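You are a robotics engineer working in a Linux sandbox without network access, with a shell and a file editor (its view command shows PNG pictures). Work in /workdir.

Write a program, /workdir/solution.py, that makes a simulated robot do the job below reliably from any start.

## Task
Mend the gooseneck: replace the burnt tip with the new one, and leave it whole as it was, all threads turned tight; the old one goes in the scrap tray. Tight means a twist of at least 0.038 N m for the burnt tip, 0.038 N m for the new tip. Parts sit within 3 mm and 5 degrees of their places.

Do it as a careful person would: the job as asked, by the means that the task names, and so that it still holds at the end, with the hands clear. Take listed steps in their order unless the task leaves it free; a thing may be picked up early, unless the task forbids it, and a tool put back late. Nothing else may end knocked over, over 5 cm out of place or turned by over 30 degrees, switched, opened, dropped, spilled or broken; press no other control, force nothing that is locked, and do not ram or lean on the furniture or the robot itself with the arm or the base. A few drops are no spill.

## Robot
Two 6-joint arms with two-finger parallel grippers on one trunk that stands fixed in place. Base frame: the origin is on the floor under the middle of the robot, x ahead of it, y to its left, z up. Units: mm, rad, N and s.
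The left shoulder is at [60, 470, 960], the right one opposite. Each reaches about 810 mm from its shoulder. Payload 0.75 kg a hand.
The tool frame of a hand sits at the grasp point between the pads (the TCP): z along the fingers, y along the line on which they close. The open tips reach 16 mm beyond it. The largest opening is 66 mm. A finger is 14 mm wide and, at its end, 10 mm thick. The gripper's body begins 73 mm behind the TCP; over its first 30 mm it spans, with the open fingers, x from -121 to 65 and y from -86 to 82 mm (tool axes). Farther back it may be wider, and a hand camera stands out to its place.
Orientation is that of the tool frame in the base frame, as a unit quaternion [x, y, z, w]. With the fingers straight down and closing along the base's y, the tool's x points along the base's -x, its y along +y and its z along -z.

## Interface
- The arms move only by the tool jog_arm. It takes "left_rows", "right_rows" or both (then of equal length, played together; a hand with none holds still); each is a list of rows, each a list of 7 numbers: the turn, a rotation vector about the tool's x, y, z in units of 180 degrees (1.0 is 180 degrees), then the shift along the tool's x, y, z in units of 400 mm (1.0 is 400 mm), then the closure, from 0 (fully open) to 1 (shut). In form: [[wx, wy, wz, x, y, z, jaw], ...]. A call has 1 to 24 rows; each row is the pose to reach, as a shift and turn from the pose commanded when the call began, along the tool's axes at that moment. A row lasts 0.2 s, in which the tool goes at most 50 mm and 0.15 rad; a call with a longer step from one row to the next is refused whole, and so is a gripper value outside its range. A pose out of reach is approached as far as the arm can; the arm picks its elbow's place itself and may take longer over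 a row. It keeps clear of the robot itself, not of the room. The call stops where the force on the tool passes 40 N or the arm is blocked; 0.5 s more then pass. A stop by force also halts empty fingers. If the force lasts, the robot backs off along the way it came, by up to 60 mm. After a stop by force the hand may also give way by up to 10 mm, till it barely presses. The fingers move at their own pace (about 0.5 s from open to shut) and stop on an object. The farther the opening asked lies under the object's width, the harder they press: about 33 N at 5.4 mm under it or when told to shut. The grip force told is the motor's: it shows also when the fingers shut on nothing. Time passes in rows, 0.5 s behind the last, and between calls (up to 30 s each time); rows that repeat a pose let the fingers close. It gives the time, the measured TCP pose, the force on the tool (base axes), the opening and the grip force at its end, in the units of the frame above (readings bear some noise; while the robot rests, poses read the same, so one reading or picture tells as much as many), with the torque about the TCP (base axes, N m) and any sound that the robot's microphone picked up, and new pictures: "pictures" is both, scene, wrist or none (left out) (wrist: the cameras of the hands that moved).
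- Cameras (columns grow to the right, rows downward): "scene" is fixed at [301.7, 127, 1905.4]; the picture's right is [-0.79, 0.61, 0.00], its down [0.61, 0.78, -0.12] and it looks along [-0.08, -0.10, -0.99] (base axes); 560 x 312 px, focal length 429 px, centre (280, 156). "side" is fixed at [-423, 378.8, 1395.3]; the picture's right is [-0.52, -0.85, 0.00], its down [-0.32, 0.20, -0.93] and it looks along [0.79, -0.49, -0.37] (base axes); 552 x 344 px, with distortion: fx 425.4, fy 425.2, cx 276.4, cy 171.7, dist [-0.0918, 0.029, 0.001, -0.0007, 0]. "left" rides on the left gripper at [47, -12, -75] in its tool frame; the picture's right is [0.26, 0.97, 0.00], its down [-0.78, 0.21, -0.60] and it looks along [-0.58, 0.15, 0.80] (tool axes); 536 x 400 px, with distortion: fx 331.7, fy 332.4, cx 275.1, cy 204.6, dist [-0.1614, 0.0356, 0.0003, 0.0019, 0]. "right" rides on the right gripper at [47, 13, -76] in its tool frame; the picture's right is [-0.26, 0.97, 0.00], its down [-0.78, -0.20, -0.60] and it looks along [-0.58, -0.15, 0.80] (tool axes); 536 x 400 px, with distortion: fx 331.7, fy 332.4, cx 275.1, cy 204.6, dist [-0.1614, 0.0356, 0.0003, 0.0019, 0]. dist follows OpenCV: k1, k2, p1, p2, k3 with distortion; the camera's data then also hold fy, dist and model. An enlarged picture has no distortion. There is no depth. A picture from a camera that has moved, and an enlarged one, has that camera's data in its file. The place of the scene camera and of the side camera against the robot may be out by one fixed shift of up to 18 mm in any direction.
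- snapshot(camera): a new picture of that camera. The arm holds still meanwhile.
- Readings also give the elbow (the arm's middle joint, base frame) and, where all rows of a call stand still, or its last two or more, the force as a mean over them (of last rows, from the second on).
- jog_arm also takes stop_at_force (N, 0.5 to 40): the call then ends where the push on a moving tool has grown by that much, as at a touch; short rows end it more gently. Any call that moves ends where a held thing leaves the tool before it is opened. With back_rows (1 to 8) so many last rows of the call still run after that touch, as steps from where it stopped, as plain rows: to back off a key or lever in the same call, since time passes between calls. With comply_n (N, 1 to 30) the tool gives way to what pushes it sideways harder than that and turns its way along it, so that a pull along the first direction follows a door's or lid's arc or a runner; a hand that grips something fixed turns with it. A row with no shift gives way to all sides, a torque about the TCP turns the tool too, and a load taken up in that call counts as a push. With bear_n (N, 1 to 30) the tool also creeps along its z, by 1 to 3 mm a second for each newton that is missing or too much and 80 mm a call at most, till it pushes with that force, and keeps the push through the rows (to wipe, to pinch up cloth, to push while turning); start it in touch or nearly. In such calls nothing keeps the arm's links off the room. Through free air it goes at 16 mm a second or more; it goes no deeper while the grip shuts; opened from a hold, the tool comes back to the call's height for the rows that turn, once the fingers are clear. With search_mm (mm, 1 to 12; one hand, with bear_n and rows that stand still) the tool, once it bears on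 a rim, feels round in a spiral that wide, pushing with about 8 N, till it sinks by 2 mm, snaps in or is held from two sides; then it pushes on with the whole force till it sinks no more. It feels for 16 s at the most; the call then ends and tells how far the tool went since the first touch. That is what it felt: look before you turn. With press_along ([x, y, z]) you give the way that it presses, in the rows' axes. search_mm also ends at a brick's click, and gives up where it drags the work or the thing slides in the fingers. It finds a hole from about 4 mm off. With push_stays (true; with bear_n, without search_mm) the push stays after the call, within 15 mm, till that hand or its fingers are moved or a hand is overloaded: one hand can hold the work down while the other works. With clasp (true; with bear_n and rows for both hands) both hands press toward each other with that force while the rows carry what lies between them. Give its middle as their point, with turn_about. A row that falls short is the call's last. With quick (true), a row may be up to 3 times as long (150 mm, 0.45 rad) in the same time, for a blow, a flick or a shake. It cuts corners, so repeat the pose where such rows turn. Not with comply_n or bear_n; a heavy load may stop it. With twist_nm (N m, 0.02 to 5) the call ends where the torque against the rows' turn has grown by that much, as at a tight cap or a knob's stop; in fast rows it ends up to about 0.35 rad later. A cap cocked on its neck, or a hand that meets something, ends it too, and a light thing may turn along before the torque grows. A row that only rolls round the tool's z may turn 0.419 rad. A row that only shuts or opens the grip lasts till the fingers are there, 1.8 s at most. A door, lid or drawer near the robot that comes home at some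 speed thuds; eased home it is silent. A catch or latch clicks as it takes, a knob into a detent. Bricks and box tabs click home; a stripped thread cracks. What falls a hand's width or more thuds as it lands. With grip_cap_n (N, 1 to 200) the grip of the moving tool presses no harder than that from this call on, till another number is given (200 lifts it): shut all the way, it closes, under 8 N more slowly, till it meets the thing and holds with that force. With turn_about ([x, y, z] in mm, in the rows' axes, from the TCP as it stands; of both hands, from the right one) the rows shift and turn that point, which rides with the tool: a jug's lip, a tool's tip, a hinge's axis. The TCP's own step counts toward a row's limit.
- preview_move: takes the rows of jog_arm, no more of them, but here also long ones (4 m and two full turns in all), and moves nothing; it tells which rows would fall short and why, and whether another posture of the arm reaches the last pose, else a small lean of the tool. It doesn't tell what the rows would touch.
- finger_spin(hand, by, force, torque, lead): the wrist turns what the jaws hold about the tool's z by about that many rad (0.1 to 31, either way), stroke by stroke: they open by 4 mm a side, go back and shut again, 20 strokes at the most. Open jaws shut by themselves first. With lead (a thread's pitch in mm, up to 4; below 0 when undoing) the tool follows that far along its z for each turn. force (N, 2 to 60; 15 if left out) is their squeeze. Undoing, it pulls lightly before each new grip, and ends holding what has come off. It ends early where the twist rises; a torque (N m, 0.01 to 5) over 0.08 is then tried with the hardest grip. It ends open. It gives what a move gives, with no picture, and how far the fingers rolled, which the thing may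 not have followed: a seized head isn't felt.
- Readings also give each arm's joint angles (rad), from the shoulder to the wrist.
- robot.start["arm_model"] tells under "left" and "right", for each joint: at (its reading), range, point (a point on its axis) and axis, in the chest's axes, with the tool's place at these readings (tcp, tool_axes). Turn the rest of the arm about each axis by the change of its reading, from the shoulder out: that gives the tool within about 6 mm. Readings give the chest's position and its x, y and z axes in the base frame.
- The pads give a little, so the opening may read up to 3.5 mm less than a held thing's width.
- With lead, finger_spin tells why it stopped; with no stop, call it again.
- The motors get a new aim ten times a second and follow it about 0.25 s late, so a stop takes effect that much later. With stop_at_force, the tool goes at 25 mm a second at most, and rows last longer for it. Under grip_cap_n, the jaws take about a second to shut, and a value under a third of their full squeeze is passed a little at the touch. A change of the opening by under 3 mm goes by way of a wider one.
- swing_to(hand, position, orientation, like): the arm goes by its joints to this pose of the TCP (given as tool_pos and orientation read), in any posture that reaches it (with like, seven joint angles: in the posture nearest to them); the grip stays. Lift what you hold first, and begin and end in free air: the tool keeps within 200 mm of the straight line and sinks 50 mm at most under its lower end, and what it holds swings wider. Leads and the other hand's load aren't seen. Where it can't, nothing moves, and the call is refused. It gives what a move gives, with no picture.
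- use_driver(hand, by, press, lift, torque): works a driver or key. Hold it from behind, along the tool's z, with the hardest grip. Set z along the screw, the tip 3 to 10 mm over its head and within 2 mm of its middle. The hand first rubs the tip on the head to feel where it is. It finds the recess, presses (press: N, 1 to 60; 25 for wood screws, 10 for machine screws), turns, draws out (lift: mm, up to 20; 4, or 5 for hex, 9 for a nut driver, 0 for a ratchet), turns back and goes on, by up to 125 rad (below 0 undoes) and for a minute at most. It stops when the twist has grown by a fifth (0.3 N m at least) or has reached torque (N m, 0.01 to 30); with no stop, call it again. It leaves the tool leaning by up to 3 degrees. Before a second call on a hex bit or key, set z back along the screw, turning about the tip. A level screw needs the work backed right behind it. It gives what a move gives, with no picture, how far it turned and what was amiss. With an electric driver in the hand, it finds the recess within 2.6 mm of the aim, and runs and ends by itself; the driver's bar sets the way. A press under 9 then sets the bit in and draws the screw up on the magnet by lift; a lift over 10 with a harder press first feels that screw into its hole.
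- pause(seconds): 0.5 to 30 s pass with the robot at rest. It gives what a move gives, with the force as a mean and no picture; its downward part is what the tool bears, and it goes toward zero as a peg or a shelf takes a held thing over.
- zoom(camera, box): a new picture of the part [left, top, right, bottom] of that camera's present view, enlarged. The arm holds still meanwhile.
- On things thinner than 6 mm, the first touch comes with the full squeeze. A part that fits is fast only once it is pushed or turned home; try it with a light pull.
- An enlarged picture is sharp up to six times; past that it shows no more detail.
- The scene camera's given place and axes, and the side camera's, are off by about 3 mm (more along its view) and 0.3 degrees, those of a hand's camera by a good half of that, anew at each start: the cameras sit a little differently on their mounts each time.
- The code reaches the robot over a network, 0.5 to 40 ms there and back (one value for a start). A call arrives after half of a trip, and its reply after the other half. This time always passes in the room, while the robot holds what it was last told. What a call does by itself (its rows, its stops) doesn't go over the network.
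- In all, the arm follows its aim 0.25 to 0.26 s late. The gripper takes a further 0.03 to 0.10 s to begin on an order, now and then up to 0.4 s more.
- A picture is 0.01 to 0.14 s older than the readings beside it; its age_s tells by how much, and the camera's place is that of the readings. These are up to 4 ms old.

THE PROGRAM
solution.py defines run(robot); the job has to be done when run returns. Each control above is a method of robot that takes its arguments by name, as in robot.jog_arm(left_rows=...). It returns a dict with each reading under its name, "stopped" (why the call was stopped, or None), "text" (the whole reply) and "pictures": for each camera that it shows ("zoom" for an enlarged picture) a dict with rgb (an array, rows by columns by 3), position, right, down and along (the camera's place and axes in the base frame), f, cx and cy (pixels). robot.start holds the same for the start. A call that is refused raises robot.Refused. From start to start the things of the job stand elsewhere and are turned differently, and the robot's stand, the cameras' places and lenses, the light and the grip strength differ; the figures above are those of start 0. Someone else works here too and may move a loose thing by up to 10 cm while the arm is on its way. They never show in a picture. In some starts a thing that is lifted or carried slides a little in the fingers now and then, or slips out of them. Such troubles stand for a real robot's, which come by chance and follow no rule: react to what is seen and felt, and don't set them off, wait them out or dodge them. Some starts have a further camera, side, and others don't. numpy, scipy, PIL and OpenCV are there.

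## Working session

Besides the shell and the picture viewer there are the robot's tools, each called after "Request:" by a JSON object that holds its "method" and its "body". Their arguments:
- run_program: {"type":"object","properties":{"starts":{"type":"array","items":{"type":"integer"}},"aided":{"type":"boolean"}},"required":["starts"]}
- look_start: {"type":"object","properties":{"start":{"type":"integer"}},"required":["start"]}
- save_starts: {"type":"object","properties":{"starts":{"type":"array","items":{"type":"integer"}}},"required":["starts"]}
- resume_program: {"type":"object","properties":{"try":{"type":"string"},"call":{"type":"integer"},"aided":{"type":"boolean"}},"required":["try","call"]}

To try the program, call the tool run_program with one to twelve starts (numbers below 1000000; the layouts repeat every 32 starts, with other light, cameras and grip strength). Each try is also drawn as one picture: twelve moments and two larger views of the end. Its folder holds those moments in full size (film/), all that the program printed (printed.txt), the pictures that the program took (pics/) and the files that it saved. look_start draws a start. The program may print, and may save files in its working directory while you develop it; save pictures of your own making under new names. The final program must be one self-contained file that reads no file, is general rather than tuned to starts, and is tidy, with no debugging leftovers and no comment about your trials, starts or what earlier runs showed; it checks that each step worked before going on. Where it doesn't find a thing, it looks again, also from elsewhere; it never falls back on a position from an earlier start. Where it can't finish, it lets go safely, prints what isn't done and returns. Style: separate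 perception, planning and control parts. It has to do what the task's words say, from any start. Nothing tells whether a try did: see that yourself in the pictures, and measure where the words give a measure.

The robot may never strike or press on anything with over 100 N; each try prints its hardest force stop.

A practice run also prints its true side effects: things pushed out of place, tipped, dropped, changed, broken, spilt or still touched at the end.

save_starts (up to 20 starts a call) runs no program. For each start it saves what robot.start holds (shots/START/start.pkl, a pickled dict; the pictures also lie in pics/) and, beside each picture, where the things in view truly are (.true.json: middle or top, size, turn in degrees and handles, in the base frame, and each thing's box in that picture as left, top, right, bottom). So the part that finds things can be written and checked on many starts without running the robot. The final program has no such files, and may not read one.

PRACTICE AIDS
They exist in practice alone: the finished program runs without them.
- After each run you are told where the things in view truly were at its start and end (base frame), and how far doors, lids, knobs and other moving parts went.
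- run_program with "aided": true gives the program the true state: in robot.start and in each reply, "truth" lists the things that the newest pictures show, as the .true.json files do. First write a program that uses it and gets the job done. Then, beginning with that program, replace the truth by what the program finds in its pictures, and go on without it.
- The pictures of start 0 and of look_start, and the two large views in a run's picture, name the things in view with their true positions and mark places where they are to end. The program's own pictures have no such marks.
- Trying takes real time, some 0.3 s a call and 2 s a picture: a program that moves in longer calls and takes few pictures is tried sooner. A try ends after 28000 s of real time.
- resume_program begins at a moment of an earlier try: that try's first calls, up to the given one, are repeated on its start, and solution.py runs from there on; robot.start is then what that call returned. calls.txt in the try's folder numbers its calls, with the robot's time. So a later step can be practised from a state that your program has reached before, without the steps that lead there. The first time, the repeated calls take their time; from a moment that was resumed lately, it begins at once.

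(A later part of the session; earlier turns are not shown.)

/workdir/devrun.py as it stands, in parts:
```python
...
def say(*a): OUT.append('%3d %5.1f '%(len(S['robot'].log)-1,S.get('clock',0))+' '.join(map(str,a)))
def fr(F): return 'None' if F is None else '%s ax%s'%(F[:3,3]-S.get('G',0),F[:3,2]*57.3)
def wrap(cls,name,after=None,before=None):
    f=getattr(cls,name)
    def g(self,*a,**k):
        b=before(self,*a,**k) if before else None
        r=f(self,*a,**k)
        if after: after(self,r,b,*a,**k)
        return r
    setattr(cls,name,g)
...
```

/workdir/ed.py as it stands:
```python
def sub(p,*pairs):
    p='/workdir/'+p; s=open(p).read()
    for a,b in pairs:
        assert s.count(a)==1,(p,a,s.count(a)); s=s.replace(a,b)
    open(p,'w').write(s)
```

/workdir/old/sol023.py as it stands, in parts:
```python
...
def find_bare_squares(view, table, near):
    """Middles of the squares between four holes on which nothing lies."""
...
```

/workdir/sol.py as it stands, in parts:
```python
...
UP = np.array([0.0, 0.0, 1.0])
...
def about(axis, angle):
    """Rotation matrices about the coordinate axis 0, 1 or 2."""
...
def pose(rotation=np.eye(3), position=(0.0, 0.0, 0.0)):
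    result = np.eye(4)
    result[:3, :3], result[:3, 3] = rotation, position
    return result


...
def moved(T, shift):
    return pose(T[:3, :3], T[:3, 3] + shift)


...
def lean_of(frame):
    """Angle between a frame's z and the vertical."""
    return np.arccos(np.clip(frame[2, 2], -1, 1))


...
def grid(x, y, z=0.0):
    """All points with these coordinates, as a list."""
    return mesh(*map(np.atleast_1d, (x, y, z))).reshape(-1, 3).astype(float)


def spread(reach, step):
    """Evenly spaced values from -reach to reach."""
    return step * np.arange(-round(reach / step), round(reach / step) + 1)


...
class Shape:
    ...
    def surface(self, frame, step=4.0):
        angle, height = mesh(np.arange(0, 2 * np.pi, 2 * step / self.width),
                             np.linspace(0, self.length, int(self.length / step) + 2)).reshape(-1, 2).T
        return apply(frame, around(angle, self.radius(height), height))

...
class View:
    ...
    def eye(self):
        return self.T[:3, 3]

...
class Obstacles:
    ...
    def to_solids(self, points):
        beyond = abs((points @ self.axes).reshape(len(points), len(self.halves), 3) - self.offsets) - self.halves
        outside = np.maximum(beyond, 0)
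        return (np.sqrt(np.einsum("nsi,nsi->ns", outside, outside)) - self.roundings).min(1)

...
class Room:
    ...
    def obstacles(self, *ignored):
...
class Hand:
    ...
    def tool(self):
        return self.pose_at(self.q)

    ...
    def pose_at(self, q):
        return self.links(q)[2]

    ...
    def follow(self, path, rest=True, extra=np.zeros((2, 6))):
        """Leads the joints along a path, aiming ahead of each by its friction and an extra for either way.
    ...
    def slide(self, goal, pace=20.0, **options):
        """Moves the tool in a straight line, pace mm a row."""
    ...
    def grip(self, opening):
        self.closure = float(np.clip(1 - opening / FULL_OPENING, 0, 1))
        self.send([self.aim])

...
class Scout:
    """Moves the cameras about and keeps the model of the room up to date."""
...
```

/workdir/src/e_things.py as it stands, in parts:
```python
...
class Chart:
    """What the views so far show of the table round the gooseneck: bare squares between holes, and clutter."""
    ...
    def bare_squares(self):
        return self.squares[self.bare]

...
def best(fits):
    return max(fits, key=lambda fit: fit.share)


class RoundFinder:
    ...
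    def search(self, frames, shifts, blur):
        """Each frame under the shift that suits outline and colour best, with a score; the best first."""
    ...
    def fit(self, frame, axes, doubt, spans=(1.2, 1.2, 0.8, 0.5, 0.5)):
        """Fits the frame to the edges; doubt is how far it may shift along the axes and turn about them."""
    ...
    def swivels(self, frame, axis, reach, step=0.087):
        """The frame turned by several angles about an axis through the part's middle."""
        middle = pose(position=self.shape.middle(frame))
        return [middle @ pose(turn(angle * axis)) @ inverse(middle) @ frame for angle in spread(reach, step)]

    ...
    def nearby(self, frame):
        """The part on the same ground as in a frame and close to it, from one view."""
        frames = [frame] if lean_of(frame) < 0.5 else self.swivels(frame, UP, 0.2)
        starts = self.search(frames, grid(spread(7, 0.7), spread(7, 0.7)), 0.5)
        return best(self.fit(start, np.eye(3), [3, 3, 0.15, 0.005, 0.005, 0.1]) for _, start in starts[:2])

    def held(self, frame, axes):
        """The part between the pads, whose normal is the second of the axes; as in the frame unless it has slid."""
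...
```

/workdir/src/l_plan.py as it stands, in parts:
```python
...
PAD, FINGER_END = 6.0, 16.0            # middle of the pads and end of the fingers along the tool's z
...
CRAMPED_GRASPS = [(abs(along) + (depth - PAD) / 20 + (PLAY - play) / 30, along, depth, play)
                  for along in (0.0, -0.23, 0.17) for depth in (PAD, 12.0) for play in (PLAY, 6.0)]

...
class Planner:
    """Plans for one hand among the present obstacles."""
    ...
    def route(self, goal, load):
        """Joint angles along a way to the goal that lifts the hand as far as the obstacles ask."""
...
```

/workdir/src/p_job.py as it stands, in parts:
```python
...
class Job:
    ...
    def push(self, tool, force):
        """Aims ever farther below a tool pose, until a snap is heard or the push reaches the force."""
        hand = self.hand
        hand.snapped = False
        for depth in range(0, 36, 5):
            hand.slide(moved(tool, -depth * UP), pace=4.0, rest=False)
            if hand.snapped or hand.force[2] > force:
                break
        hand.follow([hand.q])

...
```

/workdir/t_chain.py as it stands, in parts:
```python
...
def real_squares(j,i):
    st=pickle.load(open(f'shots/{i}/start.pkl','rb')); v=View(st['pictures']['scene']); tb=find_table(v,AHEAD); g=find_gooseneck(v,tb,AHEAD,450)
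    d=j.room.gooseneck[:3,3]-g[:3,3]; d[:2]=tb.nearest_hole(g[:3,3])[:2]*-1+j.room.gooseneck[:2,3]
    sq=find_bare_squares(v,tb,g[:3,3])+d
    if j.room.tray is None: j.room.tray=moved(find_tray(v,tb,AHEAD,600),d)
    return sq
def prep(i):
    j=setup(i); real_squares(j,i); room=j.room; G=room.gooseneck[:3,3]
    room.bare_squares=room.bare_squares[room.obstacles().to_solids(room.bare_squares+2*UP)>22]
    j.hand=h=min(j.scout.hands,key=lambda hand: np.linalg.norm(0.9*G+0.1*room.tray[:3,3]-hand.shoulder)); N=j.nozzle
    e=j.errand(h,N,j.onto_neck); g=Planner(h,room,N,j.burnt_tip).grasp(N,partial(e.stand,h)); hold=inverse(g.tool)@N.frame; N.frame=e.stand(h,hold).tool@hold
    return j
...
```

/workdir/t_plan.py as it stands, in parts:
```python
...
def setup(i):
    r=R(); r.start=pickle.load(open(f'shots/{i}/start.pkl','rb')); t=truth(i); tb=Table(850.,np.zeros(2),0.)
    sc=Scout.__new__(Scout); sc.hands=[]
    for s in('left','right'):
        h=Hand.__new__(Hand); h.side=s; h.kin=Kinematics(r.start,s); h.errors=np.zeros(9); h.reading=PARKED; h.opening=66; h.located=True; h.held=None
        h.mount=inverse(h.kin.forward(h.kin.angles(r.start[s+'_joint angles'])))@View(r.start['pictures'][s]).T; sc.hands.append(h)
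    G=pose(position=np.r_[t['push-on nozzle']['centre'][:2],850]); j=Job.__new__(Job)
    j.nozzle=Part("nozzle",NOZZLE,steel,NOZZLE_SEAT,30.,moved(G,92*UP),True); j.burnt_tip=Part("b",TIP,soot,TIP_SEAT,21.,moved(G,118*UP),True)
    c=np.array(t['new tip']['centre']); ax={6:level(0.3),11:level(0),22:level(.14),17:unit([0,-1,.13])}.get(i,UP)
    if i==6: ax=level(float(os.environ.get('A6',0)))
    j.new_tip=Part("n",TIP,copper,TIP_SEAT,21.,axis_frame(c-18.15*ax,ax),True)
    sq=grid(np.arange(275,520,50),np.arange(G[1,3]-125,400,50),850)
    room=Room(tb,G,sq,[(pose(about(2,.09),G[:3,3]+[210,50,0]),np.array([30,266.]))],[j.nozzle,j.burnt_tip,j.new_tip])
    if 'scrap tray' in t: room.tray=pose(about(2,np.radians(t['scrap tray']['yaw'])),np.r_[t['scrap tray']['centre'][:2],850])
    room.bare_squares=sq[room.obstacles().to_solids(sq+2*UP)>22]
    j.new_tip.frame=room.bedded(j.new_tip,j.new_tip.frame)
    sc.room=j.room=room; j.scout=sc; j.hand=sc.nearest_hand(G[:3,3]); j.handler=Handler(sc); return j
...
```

Request:
{"method": "run_program", "body": {"starts": [171,191,162,172,173,174,175,178,179,180,183,184], "aided": true}}

```text
start 171: the program ran to its end; ended at 496 s after 339 calls; force stops 0; side effects: none; picture: runs/024_start171/film.png
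truly, at the start (base frame, mm): new tip middle [402.0, -12.0, 855.0], turned -91.0 degrees; push-on nozzle middle [350.0, -100.0, 975.0], turned -90.0 degrees; burnt tip middle [350.0, -100.0, 986.0], turned -90.0 degrees; scrap top [290.0, 116.0, 854.0], turned -95.0 degrees; scrap tray middle [290.0, 116.0, 862.0], turned -95.0 degrees; wire brush middle [560.0, -50.0, 870.0], turned -85.0 degrees; steel test strip middle [575.0, 200.0, 853.0], turned -95.0 degrees
truly, at the end (base frame, mm): new tip middle [350.0, -100.0, 986.0], turned -9.0 degrees; push-on nozzle middle [350.0, -100.0, 975.0], turned -90.0 degrees; burnt tip middle [285.0, 108.0, 859.0], turned -29.0 degrees; scrap top [290.0, 116.0, 854.0], turned -95.0 degrees; steel test strip middle [580.0, 360.0, 853.0], turned -87.0 degrees
truly, parts that move: torch trigger slides from 0 (shut) to 3 (open) mm: -0 at the start, -0 to -0 on the way, -0 at the end
The gooseneck is mended.

start 191: the program ran to its end; ended at 487 s after 342 calls; force stops 0; side effects: none; picture: runs/024_start191/film.png
truly, at the start (base frame, mm): new tip middle [307.0, -41.0, 876.0], turned -33.0 degrees; push-on nozzle middle [350.0, -50.0, 975.0], turned -90.0 degrees; burnt tip middle [350.0, -50.0, 986.0], turned -90.0 degrees; scrap top [304.0, 174.0, 854.0], turned -63.0 degrees; scrap tray middle [304.0, 174.0, 862.0], turned -63.0 degrees; wire brush middle [560.0, 0.0, 870.0], turned -85.0 degrees; steel test strip middle [575.0, 250.0, 853.0], turned -95.0 degrees
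truly, at the end (base frame, mm): new tip middle [350.0, -50.0, 986.0], turned 151.0 degrees; push-on nozzle middle [351.0, -50.0, 975.0], turned -92.0 degrees; burnt tip middle [307.0, 158.0, 859.0], turned -48.0 degrees; scrap top [307.0, 168.0, 854.0], turned -62.0 degrees; steel test strip middle [580.0, 410.0, 853.0], turned -87.0 degrees; scrap tray middle [307.0, 168.0, 862.0], turned -62.0 degrees
truly, parts that move: torch trigger slides from 0 (shut) to 3 (open) mm: -0 at the start, -0 to -0 on the way, -0 at the end
The gooseneck is mended.

start 162: the program ran to its end; ended at 504 s after 350 calls; force stops 0; side effects: none; picture: runs/024_start162/film.png
truly, at the start (base frame, mm): new tip middle [263.0, -142.0, 868.0], turned 78.0 degrees; push-on nozzle middle [350.0, -50.0, 975.0], turned -90.0 degrees; burnt tip middle [350.0, -50.0, 986.0], turned -90.0 degrees; scrap top [427.0, 115.0, 854.0], turned -100.0 degrees; scrap tray middle [427.0, 115.0, 862.0], turned -100.0 degrees; wire brush middle [560.0, 0.0, 870.0], turned -85.0 degrees
truly, at the end (base frame, mm): new tip middle [350.0, -50.0, 986.0], turned -137.0 degrees; push-on nozzle middle [350.0, -50.0, 975.0], turned -94.0 degrees; burnt tip middle [423.0, 113.0, 859.0], turned 10.0 degrees; scrap top [427.0, 115.0, 854.0], turned -100.0 degrees; steel test strip middle [580.0, 410.0, 853.0], turned -87.0 degrees
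truly, parts that move: torch trigger slides from 0 (shut) to 3 (open) mm: -0 at the start, -0 to -0 on the way, -0 at the end
The gooseneck is mended.

start 172: the program ran to its end; ended at 384 s after 277 calls; force stops 0; side effects: none; picture: runs/024_start172/film.png
truly, at the start (base frame, mm): new tip middle [264.0, 26.0, 868.0], turned -5.0 degrees; push-on nozzle middle [350.0, 100.0, 975.0], turned -90.0 degrees; scrap top [441.0, 152.0, 854.0], turned -48.0 degrees; scrap tray middle [441.0, 152.0, 862.0], turned -48.0 degrees; wire brush middle [560.0, 150.0, 870.0], turned -85.0 degrees
truly, at the end (base frame, mm): new tip middle [350.0, 100.0, 986.0], turned 169.0 degrees; push-on nozzle middle [350.0, 100.0, 975.0], turned -90.0 degrees; burnt tip middle [439.0, 158.0, 859.0], turned 39.0 degrees; scrap top [441.0, 152.0, 854.0], turned -48.0 degrees; steel test strip middle [575.0, 400.0, 853.0], turned -95.0 degrees; steel test strip middle [580.0, 560.0, 853.0], turned -87.0 degrees
truly, parts that move: torch trigger slides from 0 (shut) to 3 (open) mm: -0 at the start, -0 to -0 on the way, -0 at the end
The gooseneck is mended.

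start 173: the program ran to its end; ended at 386 s after 284 calls; force stops 0; side effects: none; picture: runs/024_start173/film.png
truly, at the start (base frame, mm): new tip middle [473.0, -131.0, 868.0], turned -50.0 degrees; push-on nozzle middle [350.0, -100.0, 975.0], turned -90.0 degrees; scrap top [440.0, 2.0, 854.0], turned -90.0 degrees; scrap tray middle [440.0, 2.0, 862.0], turned -90.0 degrees; wire brush middle [560.0, -50.0, 870.0], turned -85.0 degrees; steel test strip middle [580.0, 360.0, 853.0], turned -87.0 degrees
truly, at the end (base frame, mm): new tip middle [350.0, -100.0, 986.0], turned 142.0 degrees; push-on nozzle middle [349.0, -100.0, 975.0], turned -89.0 degrees; scrap top [440.0, 2.0, 854.0], turned -90.0 degrees; steel test strip middle [580.0, 360.0, 853.0], turned -87.0 degrees
truly, parts that move: torch trigger slides from 0 (shut) to 3 (open) mm: -0 at the start, -0 to -0 on the way, -0 at the end
The gooseneck is mended.

start 174: the program ran to its end; ended at 371 s after 275 calls; force stops 0; side effects: none; picture: runs/024_start174/film.png
truly, at the start (base frame, mm): new tip middle [435.0, -134.0, 868.0], turned -4.0 degrees; push-on nozzle middle [350.0, -200.0, 975.0], turned -90.0 degrees; burnt tip middle [350.0, -200.0, 986.0], turned -90.0 degrees; scrap top [366.0, -18.0, 854.0], turned -112.0 degrees; wire brush middle [560.0, -150.0, 870.0], turned -85.0 degrees; scrap tray middle [366.0, -18.0, 862.0], turned -112.0 degrees
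truly, at the end (base frame, mm): new tip middle [350.0, -200.0, 986.0], turned 170.0 degrees; push-on nozzle middle [350.0, -200.0, 976.0], turned -90.0 degrees; burnt tip middle [361.0, -25.0, 859.0], turned -46.0 degrees; scrap top [366.0, -18.0, 854.0], turned -112.0 degrees
truly, parts that move: torch trigger slides from 0 (shut) to 3 (open) mm: -0 at the start, -0 to -0 on the way, -0 at the end
The gooseneck is mended.

start 175: the program ran to its end; ended at 383 s after 276 calls; force stops 0; side effects: none; picture: runs/024_start175/film.png
truly, at the start (base frame, mm): new tip middle [430.0, -173.0, 868.0], turned 29.0 degrees; push-on nozzle middle [350.0, -100.0, 975.0], turned -90.0 degrees; scrap top [423.0, 102.0, 854.0], turned -65.0 degrees; wire brush middle [560.0, -50.0, 870.0], turned -85.0 degrees; steel test strip middle [580.0, 360.0, 853.0], turned -87.0 degrees; scrap tray middle [423.0, 102.0, 862.0], turned -65.0 degrees
truly, at the end (base frame, mm): new tip middle [350.0, -100.0, 986.0], turned -147.0 degrees; push-on nozzle middle [350.0, -100.0, 975.0], turned -96.0 degrees; burnt tip middle [421.0, 99.0, 859.0], turned 4.0 degrees; scrap top [423.0, 102.0, 854.0], turned -65.0 degrees; steel test strip middle [580.0, 360.0, 853.0], turned -87.0 degrees
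truly, parts that move: torch trigger slides from 0 (shut) to 3 (open) mm: -0 at the start, -0 to -0 on the way, -0 at the end
The gooseneck is mended.

start 178: the program ran to its end; ended at 390 s after 289 calls; force stops 0; side effects: none; picture: runs/024_start178/film.png
truly, at the start (base frame, mm): new tip middle [247.0, -57.0, 868.0], turned -67.0 degrees; push-on nozzle middle [350.0, -100.0, 975.0], turned -90.0 degrees; burnt tip middle [350.0, -100.0, 986.0], turned -90.0 degrees; scrap top [310.0, 136.0, 854.0], turned -110.0 degrees; scrap tray middle [310.0, 136.0, 862.0], turned -110.0 degrees; wire brush middle [560.0, -50.0, 870.0], turned -85.0 degrees; steel test strip middle [575.0, 200.0, 853.0], turned -95.0 degrees
truly, at the end (base frame, mm): new tip middle [350.0, -100.0, 986.0], turned 74.0 degrees; push-on nozzle middle [350.0, -100.0, 975.0], turned -90.0 degrees; burnt tip middle [312.0, 127.0, 859.0], turned -20.0 degrees; scrap top [310.0, 136.0, 854.0], turned -110.0 degrees; steel test strip middle [580.0, 360.0, 853.0], turned -87.0 degrees; scrap tray middle [310.0, 136.0, 862.0], turned -110.0 degrees
truly, parts that move: torch trigger slides from 0 (shut) to 3 (open) mm: -0 at the start, -0 to -0 on the way, -0 at the end
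The gooseneck is mended.

start 179: the program ran to its end; ended at 380 s after 278 calls; force stops 0; side effects: none; picture: runs/024_start179/film.png
truly, at the start (base frame, mm): new tip middle [493.0, -147.0, 868.0], turned 164.0 degrees; push-on nozzle middle [400.0, -150.0, 975.0], turned -90.0 degrees; burnt tip middle [400.0, -150.0, 986.0], turned -90.0 degrees; scrap top [488.0, -44.0, 854.0], turned -73.0 degrees; scrap tray middle [488.0, -44.0, 862.0], turned -73.0 degrees; wire brush middle [610.0, -100.0, 870.0], turned -85.0 degrees
truly, at the end (base frame, mm): new tip middle [400.0, -150.0, 986.0], turned -43.0 degrees; push-on nozzle middle [400.0, -150.0, 975.0], turned -86.0 degrees; burnt tip middle [479.0, -49.0, 859.0], turned -50.0 degrees; scrap top [488.0, -44.0, 854.0], turned -73.0 degrees
truly, parts that move: torch trigger slides from 0 (shut) to 3 (open) mm: -0 at the start, -0 to -0 on the way, -0 at the end
The gooseneck is mended.

start 180: the program ran to its end; ended at 384 s after 282 calls; force stops 0; side effects: none; picture: runs/024_start180/film.png
truly, at the start (base frame, mm): new tip middle [434.0, -118.0, 868.0], turned -157.0 degrees; push-on nozzle middle [350.0, -100.0, 975.0], turned -90.0 degrees; burnt tip middle [350.0, -100.0, 986.0], turned -90.0 degrees; scrap top [399.0, 98.0, 854.0], turned -75.0 degrees; scrap tray middle [399.0, 98.0, 862.0], turned -75.0 degrees; wire brush middle [560.0, -50.0, 870.0], turned -85.0 degrees; steel test strip middle [575.0, 200.0, 853.0], turned -95.0 degrees
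truly, at the end (base frame, mm): new tip middle [350.0, -100.0, 986.0], turned 13.0 degrees; push-on nozzle middle [350.0, -100.0, 975.0], turned -90.0 degrees; burnt tip middle [395.0, 102.0, 859.0], turned -81.0 degrees; scrap top [399.0, 98.0, 854.0], turned -75.0 degrees; steel test strip middle [580.0, 360.0, 853.0], turned -87.0 degrees
truly, parts that move: torch trigger slides from 0 (shut) to 3 (open) mm: -0 at the start, -0 to -0 on the way, -0 at the end
The gooseneck is mended.

start 183: the program ran to its end; ended at 363 s after 273 calls; force stops 0; side effects: none; picture: runs/024_start183/film.png
truly, at the start (base frame, mm): new tip middle [502.0, -200.0, 868.0], turned 13.0 degrees; push-on nozzle middle [400.0, -250.0, 975.0], turned -90.0 degrees; scrap top [365.0, -10.0, 854.0], turned -79.0 degrees; scrap tray middle [365.0, -10.0, 862.0], turned -79.0 degrees
truly, at the end (base frame, mm): new tip middle [400.0, -250.0, 986.0], turned -167.0 degrees; push-on nozzle middle [400.0, -250.0, 975.0], turned -90.0 degrees; burnt tip middle [358.0, -18.0, 859.0], turned -34.0 degrees; scrap top [365.0, -10.0, 854.0], turned -79.0 degrees
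truly, parts that move: torch trigger slides from 0 (shut) to 3 (open) mm: -0 at the start, -0 to -0 on the way, -0 at the end
The gooseneck is mended.

start 184: the program ran to its end; ended at 422 s after 317 calls; force stops 0; side effects: none; picture: runs/024_start184/film.png
truly, at the start (base frame, mm): new tip middle [285.0, -172.0, 868.0], turned 179.0 degrees; push-on nozzle middle [350.0, -100.0, 975.0], turned -90.0 degrees; burnt tip middle [350.0, -100.0, 986.0], turned -90.0 degrees; scrap top [396.0, 100.0, 854.0], turned -79.0 degrees; scrap tray middle [396.0, 100.0, 862.0], turned -79.0 degrees; wire brush middle [560.0, -50.0, 870.0], turned -85.0 degrees; steel test strip middle [580.0, 360.0, 853.0], turned -87.0 degrees
truly, at the end (base frame, mm): new tip middle [350.0, -100.0, 986.0], turned 16.0 degrees; push-on nozzle middle [350.0, -100.0, 975.0], turned -90.0 degrees; burnt tip middle [396.0, 84.0, 859.0], turned -29.0 degrees; scrap top [396.0, 100.0, 854.0], turned -79.0 degrees; steel test strip middle [580.0, 360.0, 853.0], turned -87.0 degrees
truly, parts that move: torch trigger slides from 0 (shut) to 3 (open) mm: -0 at the start, -0 to -0 on the way, -0 at the end
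The gooseneck is mended.
```

```bash
cd /workdir; grep -h "PRINT\|TRAY" runs/024_*/trace.txt; grep -v "look\|settle\|roll\|free" runs/024_start191/trace.txt | sed -n 1,60p | cut -c1-170; cat t_truth.py; python3 t_truth.py 024_start191 "scrap tray" 0 400 | tail -20
```

```text
 59  87.5 TRAY MOVED [ 73.5 168.3   0. ] ax[ 0.   0.  57.3]
350 504.1 PRINT The gooseneck is mended.
 25  35.5 TRAY MOVED [-65.6 222.2   0. ] ax[ 0.   0.  57.3]
119 177.5 TRAY MOVED [-59.6 216.2   0. ] ax[ 0.   0.  57.3]
339 495.5 PRINT The gooseneck is mended.
277 384.1 PRINT The gooseneck is mended.
284 386.2 PRINT The gooseneck is mended.
275 371.4 PRINT The gooseneck is mended.
276 383.3 PRINT The gooseneck is mended.
289 389.5 PRINT The gooseneck is mended.
278 379.5 PRINT The gooseneck is mended.
282 384.0 PRINT The gooseneck is mended.
273 363.3 PRINT The gooseneck is mended.
 25  31.4 TRAY MOVED [ 49.9 221.4   0. ] ax[ 0.   0.  57.3]
153 215.6 TRAY MOVED [ 47. 202.   0.] ax[ 0.   0.  57.3]
317 422.2 PRINT The gooseneck is mended.
150 227.5 TRAY MOVED [-45. 220.   0.] ax[ 0.   0.  57.3]
342 486.8 PRINT The gooseneck is mended.
  0   0.0 == survey real 2
  6   5.1 tray [313.5 170.3 872.3] ax[ 0.   0.  57.3] squares 12 clutter 1
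 18  24.3 G [352.5 -45.9 872.3] scene [360.5 -48.7 872.3] table 872.3073215637486
 18  24.3 neck nozzle True 0.85/0.96 [ 0.  0. 92.] ax[ 0.   0.1 57.3]
 26  35.9 measure new tip [-36.8   9.3  18.1] True 0.87/0.97 [-42.5   9.3   8. ] ax[-0.  -0.  57.3]
 26  35.9 == take_nozzle_off real 74
 26  35.9 pick right nozzle [ 0.   0.  92.3] ax[ 0.   0.  57.3] lean 5 cost 0.8 [ 1.   0.5  0.9  0.   1.7 -0.1]
 31  51.3 confirm True 0.96/0.92 [ 0.1 -0.1 -0. ]
 38  60.1 shut nozzle 23.6 hold [ 3.  -0.  35.5] [ -5.    0.  -57.1]
 39  62.9 !! pop None
 42  63.9 hold q 0.99/0.88 [ 2.5 -0.2 35.4] [ -4.6   0.1 -57.1] foot [ -0.   -0.4 117.7]
 47  75.5 hold q 0.93/0.90 [ 2.4 -0.2 35.6] [ -4.8   0.  -57.1] foot [ 74.4 -76.6  70.9]
 51  79.8 hold q 0.95/0.89 [ 2.4 -0.2 35.6] [ -4.8   0.  -57.1] foot [ 75.1 -74.8   4.1]
 53  83.4 release [ 74.7 -75.2  -0.6] ax[ 0.1  0.1 57.3] F [ 1.  -0.7  0.8]
 54  86.1 == unscrew_burnt_tip real 160
 66 103.2 shut burnt tip 8.8 hold [ 0.3 -0.  29.1] [ -0.1   0.  -57.3]
 70 110.5 release [  0.4  -0.2 118.8] ax[ 0.   0.2 57.3] F [-3.  -3.9 -2.2]
 77 120.1 shut burnt tip 8.7 hold [-0.3 -0.  28.4] [  0.    0.  -57.3]
 82 127.8 release [  0.8  -0.5 119.9] ax[ 0.1  0.4 57.3] F [-1.5 -2.  -0.4]
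 90 139.3 shut burnt tip 8.7 hold [-0.3 -0.  24.8] [ -0.1   0.  -57.3]
 96 148.2 release [  0.5   0.1 120.6] ax[ 0.2  0.5 57.3] F [1.1 0.3 0.1]
104 158.9 shut burnt tip 8.6 hold [-0.9 -0.  25.4] [  0.4   0.  -57.3]
110 168.1 release [  0.4  -0.5 121.8] ax[ 0.4  0.5 57.3] F [-1.6 -2.4 -1.1]
116 176.5 shut burnt tip 8.6 hold [ 0.3 -0.  23.7] [ -0.2  -0.  -57.3]
122 184.3 hold q 0.86/0.70 [ 0.  -0.2 23.6] [ -0.    0.1 -57.3] foot [  0.2   0.1 168.9]
122 184.3 == scrap_burnt_tip real 275
127 195.2 hold q 0.85/0.76 [ 0.1 -0.4 23.2] [  0.5   0.6 -57.3] foot [-31.6 226.1  54.3]
133 203.2 tray [-39. 216.   0.] ax[ 0.   0.  57.3] squares 36 clutter 2
138 212.0 hold q 0.89/0.76 [ 0.2 -0.4 23. ] [  0.7   0.6 -57.3] foot [-32.6 225.6  54.2]
140 216.0 release [-30.5 225.4   8. ] ax[-26.4 -31.   40.3] F [ 0.5  3.1 -0.3]
150 227.5 TRAY MOVED [-45. 220.   0.] ax[ 0.   0.  57.3]
150 227.5 measure burnt tip [-39. 216.   9.] True 0.64/0.94 [-31.4 220.5   9.1] ax[-41.8 -39.1   0.3]
150 227.5 == screw_new_tip_in real 347
150 227.5 pick right new tip [-42.5   9.3   8. ] ax[-0.  -0.  57.3] lean 15 cost 0.4 [ 1.1  0.4  1.5 -0.2  1.1  0.8]
155 241.3 confirm True 0.90/0.96 [-0.  -0.2 -0. ]
163 251.5 shut new tip 8.6 hold [ 5.6  0.  26.3] [-14.9  -0.  -55.3]
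168 259.9 hold q 0.89/0.63 [ 5.  -0.1 25.8] [-14.9   0.1 -55.3] foot [ 126.5 -127.7   44.3]
173 265.2 hold q 0.82/0.73 [ 4.9 -0.3 25.5] [-13.7   0.5 -55.6] foot [ 124.6 -124.5    4.9]
179 275.3 release [ 127.3 -123.9    0.9] ax[-0.3 -0.1 57.3] F [1.6 1.  1.2]
180 277.4 pick right new tip [ 127.3 -123.9    0. ] ax[-0.  -0.  57.3] lean -0 cost 0.0 [ 0.6  0.6  1.2 -0.   1.4  0.1]
185 281.3 confirm True 0.98/0.93 [-0.   0.3  0. ]
195 294.3 shut new tip 8.6 hold [ 0.6 -0.  26.9] [ -0.1   0.  -57.3]
202 305.5 hold q 0.81/0.41 [ 0.9 -0.1 27. ] [ -0.1  -0.  -57.3] foot [  0.3   0.9 163.6]
206 309.3 hold q 0.90/0.45 [ 0.8 -0.1 27. ] [ -0.    0.1 -57.3] foot [  0.1  -0.4 131.5]
215 323.5 release [  1.1  -0.6 122.6] ax[-0.4 -0.4 57.3] F [2.9 4.6 2.1]
224 335.6 shut new tip 8.8 hold [-1.1 -0.  23. ] [  0.3   0.  -57.3]
233 344.1 release [ -0.5  -0.3 121.7] ax[ 0.2  0.2 57.3] F [ 0.  -0.2 -0.2]
240 354.0 shut new tip 8.6 hold [-0.4 -0.  24. ] [  0.1   0.  -57.3]
249 362.6 release [  0.3  -0.5 120.6] ax[ 0.2  0.1 57.3] F [ 0.1 -1.2 -1.4]
256 372.2 shut new tip 8.9 hold [-0.1 -0.  26.4] [  0.    0.  -57.3]
265 380.7 release [  0.6  -0.4 119.4] ax[ 0.1 -0.  57.3] F [-0.5  1.  -0.9]
273 391.3 shut new tip 8.9 hold [-0.5 -0.  27.1] [ -0.    0.  -57.3]
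282 399.6 release [  0.7  -1.4 118.8] ax[-0.   0.1 57.3] F [-0.1  0.2 -1. ]
292 413.4 neck new tip True 0.82/0.97 [ -0.   -0.1 118.1] ax[-0.1 -0.1 57.3]
292 413.4 == put_nozzle_on real 533
292 413.4 pick right nozzle [ 74.7 -75.2  -0.1] ax[ 0.   0.  57.3] lean 5 cost 0.1 [ 0.8  0.4  1.3  0.   1.3 -0. ]
297 419.4 confirm True 0.96/0.91 [-0.5  0.2 -0. ]
305 429.5 shut nozzle 23.1 hold [ 2.8 -0.  35. ] [ -5.1   0.  -57.1]
310 437.9 hold q 0.97/0.82 [ 2.9 -0.2 36. ] [ -5.4  -0.  -57. ] foot [ -0.7  -0.6 162.6]
314 442.1 hold q 0.93/0.86 [ 2.9 -0.2 36. ] [ -5.4  -0.  -57. ] foot [  0.2   0.6 129.5]
import pickle,sys,numpy as np
log=pickle.load(open(f'runs/{sys.argv[1]}/log.pkl','rb')); name=sys.argv[2]; last=None
lo,hi=(int(sys.argv[3]),int(sys.argv[4])) if len(sys.argv)>3 else (0,9999)
for k,(n,kw,rep) in enumerate(log):
    for t in rep.get('truth') or []:
        if name in t['name'] and lo<=k<=hi:
            c=t.get('centre') or t.get('top'); cur=(c,t.get('yaw'),t.get('tilt'))
            if last is None or np.linalg.norm(np.subtract(c,last[0]))>1.5: print(k,n,rep.get('clock'),cur)
            last=cur
0 start 0.0 ([304.0, 174.0, 862.0], -63.0, 0)
140 jog_arm 216.0 ([307.0, 168.0, 862.0], -62.0, 0)
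```

```bash
cd /workdir && for r in 174 175; do grep -v "look\|roll\|free" runs/024_start$r/trace.txt | tail -16 | cut -c1-170; done; python3 t_truth.py 024_start175 "push-on nozzle" 0 400
```

```text
230 310.3 confirm True 0.89/0.86 [-0.7  0.7  1.7]
236 318.3 settle 3 [-0.6 -0.1 -0.3] F [-1.6 -1.1 -1.5]
237 319.2 shut nozzle 22.7 hold [-0.6 -0.  35.7] [  0.    0.  -57.3]
242 326.1 hold q 0.90/0.88 [-0.6 -0.1 38. ] [ -0.6  -0.1 -57.3] foot [ -1.7   0.2 165.2]
243 328.3 settle 1 [ 0.   0.7 -0.2] F [3.8 3.5 1.5]
247 331.4 hold q 0.81/0.92 [-0.6 -0.  37.9] [ -0.6  -0.1 -57.3] foot [ -0.3  -1.  133.5]
253 340.0 settle 6 [-0.4 -1.1 -0.1] F [ 1.7  0.4 -1.2]
257 343.2 hold q 0.85/0.95 [-0.6 -0.  37.9] [ -0.6  -0.1 -57.3] foot [ -0.5  -0.9 110.7]
258 345.2 settle 1 [ 0.2 -0.3  0.5] F [ 3.4  3.2 -0.5]
260 348.1 !! snap None
261 349.4 push [-0.4  0.2 -0.4] [ 0.1  0.5 -1. ] True
262 350.3 release [-0.2  0.4 91.9] ax[-0.4 -0.4 57.3] F [ 0.2  0.5 -0.2]
272 362.4 neck nozzle True 0.91/0.95 [ 0.3  0.1 93.3] ax[-0.7 -0.4 57.3]
272 362.4 == clear_hands real 518
275 371.4 PRINT The gooseneck is mended.
275 371.4 real 525 cpu 37
230 318.5 confirm True 0.87/0.93 [-0.1 -0.7 -0. ]
231 320.3 settle 1 [ 1.6  1.1 -5.7] F [7.4 7.3 1. ]
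239 330.6 settle 5 [0.3 0.2 0.8] F [-1.8 -2.9 -1.3]
240 331.6 shut nozzle 23.1 hold [ 0.5  0.  36.8] [ -0.2  -0.  -57.3]
245 339.3 hold q 0.96/0.90 [-0.2 -0.1 36.1] [ -0.5  -0.1 -57.3] foot [  1.1  -0.3 166.1]
248 344.4 settle 3 [-0.2  0.9  0.9] F [-1.4 -1.5 -2.1]
252 347.6 hold q 0.94/0.88 [-0.1 -0.1 36. ] [ -0.5  -0.1 -57.3] foot [ -0.4  -0.1 133.5]
253 349.8 settle 1 [ 0.2 -0.1 -1.3] F [1.6 3.7 0.1]
258 354.2 hold q 0.98/0.90 [-0.1 -0.1 36.1] [ -0.5  -0.1 -57.3] foot [  0.3  -0.2 112. ]
261 359.0 !! snap None
262 360.4 push [ 0.4 -0.1 -1.2] [-2.1 -4.1 -6.2] True
263 361.3 release [ 0.6  0.2 91.1] ax[-0.4 -0.4 57.3] F [-1.  -1.1 -0.8]
273 373.9 neck nozzle True 0.91/0.96 [ 0.1 -0.  92.1] ax[-0.1 -0.1 57.3]
273 373.9 == clear_hands real 533
276 383.3 PRINT The gooseneck is mended.
276 383.3 real 537 cpu 39
0 start 0.0 ([350.0, -100.0, 975.0], -90.0, 0)
37 jog_arm 57.1 ([350.0, -100.0, 1001.0], -90.0, 0)
41 jog_arm 61.5 ([350.0, -100.0, 1048.0], -95.0, 0)
42 jog_arm 67.0 ([474.0, -124.0, 953.0], -110.0, 0)
46 jog_arm 71.4 ([474.0, -125.0, 887.0], -110.0, 0)
50 jog_arm 75.0 ([474.0, -125.0, 883.0], -110.0, 0)
241 jog_arm 334.7 ([474.0, -126.0, 953.0], -110.0, 1)
242 jog_arm 338.3 ([351.0, -101.0, 1049.0], -95.0, 0)
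246 jog_arm 341.7 ([351.0, -101.0, 1043.0], -96.0, 0)
247 jog_arm 343.1 ([349.0, -99.0, 1045.0], -96.0, 0)
248 jog_arm 344.4 ([350.0, -100.0, 1046.0], -96.0, 0)
249 jog_arm 346.6 ([349.0, -100.0, 1016.0], -96.0, 0)
253 jog_arm 349.8 ([350.0, -100.0, 1013.0], -96.0, 0)
254 jog_arm 352.1 ([350.0, -100.0, 995.0], -96.0, 1)
259 jog_arm 356.5 ([350.0, -100.0, 979.0], -96.0, 0)
260 jog_arm 357.7 ([350.0, -100.0, 977.0], -96.0, 0)
261 jog_arm 359.0 ([350.0, -100.0, 974.0], -96.0, 0)
```

```bash
cd /workdir && grep -H "Mishap\|Giving\|Not done" runs/01[4-9]*/printed.txt runs/02*/printed.txt | cut -c6-150 | uniq -c | head -70; ls runs | wc -l; ls runs | cut -c1-3 | uniq -c | tr '\n' ' '
```

```text
      1 019_start5/printed.txt:Stopped, since it went wrong again and again. Not done: putting the nozzle on.
      1 020_start64/printed.txt:Stopped, since it went wrong again and again. Not done: scrapping the burnt tip, screwing the new tip in, putting the noz
      1 020_start74/printed.txt:Stopped, since the new tip lies where it cannot be grasped. Not done: screwing the new tip in, putting the nozzle on.
      1 020_start80/printed.txt:Stopped, since it went wrong again and again. Not done: scrapping the burnt tip, screwing the new tip in, putting the noz
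      1 020_start81/printed.txt:Stopped, since the new tip lies where it cannot be grasped. Not done: screwing the new tip in, putting the nozzle on.
      1 020_start89/printed.txt:Stopped, since the nozzle lies where it cannot be grasped. Not done: putting the nozzle on.
      1 022_start102/printed.txt:Mishap in screwing the new tip in: the right arm was stopped: stopped in row 7 (right hand): the held thing left the too
      1 022_start107/printed.txt:Mishap in screwing the new tip in: the new tip has been moved.
      6 022_start107/printed.txt:Mishap in screwing the new tip in: the new tip cannot be put down as it sits in the fingers.
      7 022_start107/printed.txt:Mishap in clearing the hands: the new tip cannot be put down as it sits in the fingers.
      1 022_start107/printed.txt:Not done: screwing the new tip in, putting the nozzle on.
      1 022_start112/printed.txt:Giving up scrapping the burnt tip: the burnt tip cannot be brought into a fitting grasp.
      1 022_start112/printed.txt:Not done: scrapping the burnt tip.
      1 022_start117/printed.txt:Mishap in putting the nozzle on: the nozzle has been moved.
      1 022_start125/printed.txt:Giving up screwing the new tip in: the new tip cannot be brought into a fitting grasp.
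      1 022_start125/printed.txt:Not done: screwing the new tip in, putting the nozzle on.
      1 023_start130/printed.txt:Giving up finding the parts: the new tip is nowhere to be seen.
      1 023_start130/printed.txt:Not done: finding the parts, taking the nozzle off, unscrewing the burnt tip, scrapping the burnt tip, screwing the new 
      3 023_start139/printed.txt:Mishap in screwing the new tip in: the right arm was stopped: it fell short.
      1 023_start139/printed.txt:Mishap in screwing the new tip in: the new tip cannot be put down as it sits in the fingers.
      1 023_start139/printed.txt:Mishap in screwing the new tip in: the right arm was stopped: it fell short.
      1 023_start139/printed.txt:Mishap in screwing the new tip in: the new tip cannot be put down as it sits in the fingers.
      1 023_start139/printed.txt:Mishap in screwing the new tip in: the right arm was stopped: it fell short.
      2 023_start139/printed.txt:Mishap in clearing the hands: the new tip cannot be put down as it sits in the fingers.
      5 023_start139/printed.txt:Mishap in clearing the hands: the right arm was stopped: it fell short.
      1 023_start139/printed.txt:Not done: screwing the new tip in, putting the nozzle on.
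      1 023_start140/printed.txt:Giving up finding the parts: the new tip is nowhere to be seen.
      1 023_start140/printed.txt:Not done: finding the parts, taking the nozzle off, unscrewing the burnt tip, scrapping the burnt tip, screwing the new 
      1 023_start159/printed.txt:Mishap in screwing the new tip in: the right arm was stopped: it fell short.
      6 023_start159/printed.txt:Mishap in screwing the new tip in: the new tip cannot be put down as it sits in the fingers.
      1 023_start159/printed.txt:Not done: screwing the new tip in, putting the nozzle on.
73
      1 003       1 004       1 005       1 006       1 007       1 008       1 009       1 010       1 011       1 012       1 013       1 014       1 015       4 016       4 017       8 018       1 019       6 020       1 021      12 022      12 023      12 024 
```

```bash
cd /workdir && python3 - <<'E'
from ed import sub
sub('src/p_job.py',('''        """Aims ever farther below a tool pose, until a snap is heard or the push reaches the force."""
''','''        """Aims ever farther below a tool pose, until one step after a snap or until the push reaches the force."""
'''),('''            hand.slide(moved(tool, -depth * UP), pace=4.0, rest=False)
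            if hand.snapped or hand.force[2] > force:
''','''            last_step = hand.snapped
            hand.slide(moved(tool, -depth * UP), pace=4.0, rest=False)
            if last_step or hand.force[2] > force:
'''))
sub('src/e_things.py',('''        frames = [frame] if lean_of(frame) < 0.5 else self.swivels(frame, UP, 0.2)
        starts = self.search(frames, grid(spread(7, 0.7), spread(7, 0.7)), 0.5)
        return best(self.fit(start, np.eye(3), [3, 3, 0.15, 0.005, 0.005, 0.1]) for _, start in starts[:2])
''','''        swivel = 0.0 if lean_of(frame) < 0.5 else 0.2
        starts = self.search(self.swivels(frame, UP, swivel), grid(spread(7, 0.7), spread(7, 0.7)), 0.5)
        return best(self.fit(start, np.eye(3), [3, 3, 0.06, 0.005, 0.005, swivel / 2]) for _, start in starts[:2])
'''))
sub('src/l_plan.py',('for depth in (PAD, 12.0)','for depth in (PAD, 13.0)'))
sub('t_plan.py',("room=Room(tb,G,sq,[(pose(about(2,.09),G[:3,3]+[210,50,0]),np.array([30,266.]))],[j.nozzle,j.burnt_tip,j.new_tip])",
 "ch=Chart(tb,G[:3,3]); ch.clutter=[(pose(about(2,.09),G[:3,3]+[210,50,0]),np.array([30,266.]))]; ch.squares=sq; room=Room(tb,G,ch,[j.nozzle,j.burnt_tip,j.new_tip])"),
 ("room.bare_squares=sq[room.obstacles().to_solids(sq+2*UP)>22]","ch.bare=room.obstacles().to_solids(sq+2*UP)>22"))
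sub('t_chain.py',("    sq=find_bare_squares(v,tb,g[:3,3])+d\n",""),("    return sq\n",""),("room.bare_squares=room.bare_squares[room.obstacles().to_solids(room.bare_squares+2*UP)>22]","room.chart.bare=room.obstacles().to_solids(room.chart.squares+2*UP)>22"))
open('devrun.py','a').write('''
# ---- test of the recovery code: the harness itself opens the fingers in the middle of a carry
import os,zlib
if os.path.exists('/workdir/drops.flag'):
    _travel=Scout.travel
    def travel(self,hand,joints):
        if 'rng' not in S:
            S['rng']=np.random.default_rng(zlib.crc32(self.robot.start['pictures']['scene']['rgb'].tobytes())); S['carry']=0
            S['when']=set(S['rng'].choice(4,2,replace=False))
        if hand.held and np.linalg.norm(hand.pose_at(joints)[:3,3]-hand.tool[:3,3])>50:
            if not S.get('skip',{}).get(hand.held.name+S['step']):
                S.setdefault('skip',{})[hand.held.name+S['step']]=1; S['carry']+=1
                if S['carry']-1 in S['when']:
                    path=Planner(hand,self.room).route(joints,hand.held.shape.surface(hand.hold,step=8.0))
                    hand.follow(path[:int(S['rng'].integers(len(path)))+1]); part=hand.held
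                    say('DROP',part.name,fr(hand.tool@hand.hold)); hand.held=None; hand.grip(part.shape.width+5); hand.held=part; hand.grip(0)
        return _travel(self,hand,joints)
    Scout.travel=travel
    wrap(Job,'succeeds',None,lambda j,n,st:S.update(step=n))
''')
E
python3 build.py && python3 t_chain.py 4 16 && touch drops.flag && python3 -c "import devrun"
```

```text
4 r [ 75 -75] ['r:stand l25/25', 'use'] 8.7s
16 r [-125  -75] handover [-125   25] ['use'] ['use'] 38.8s
```

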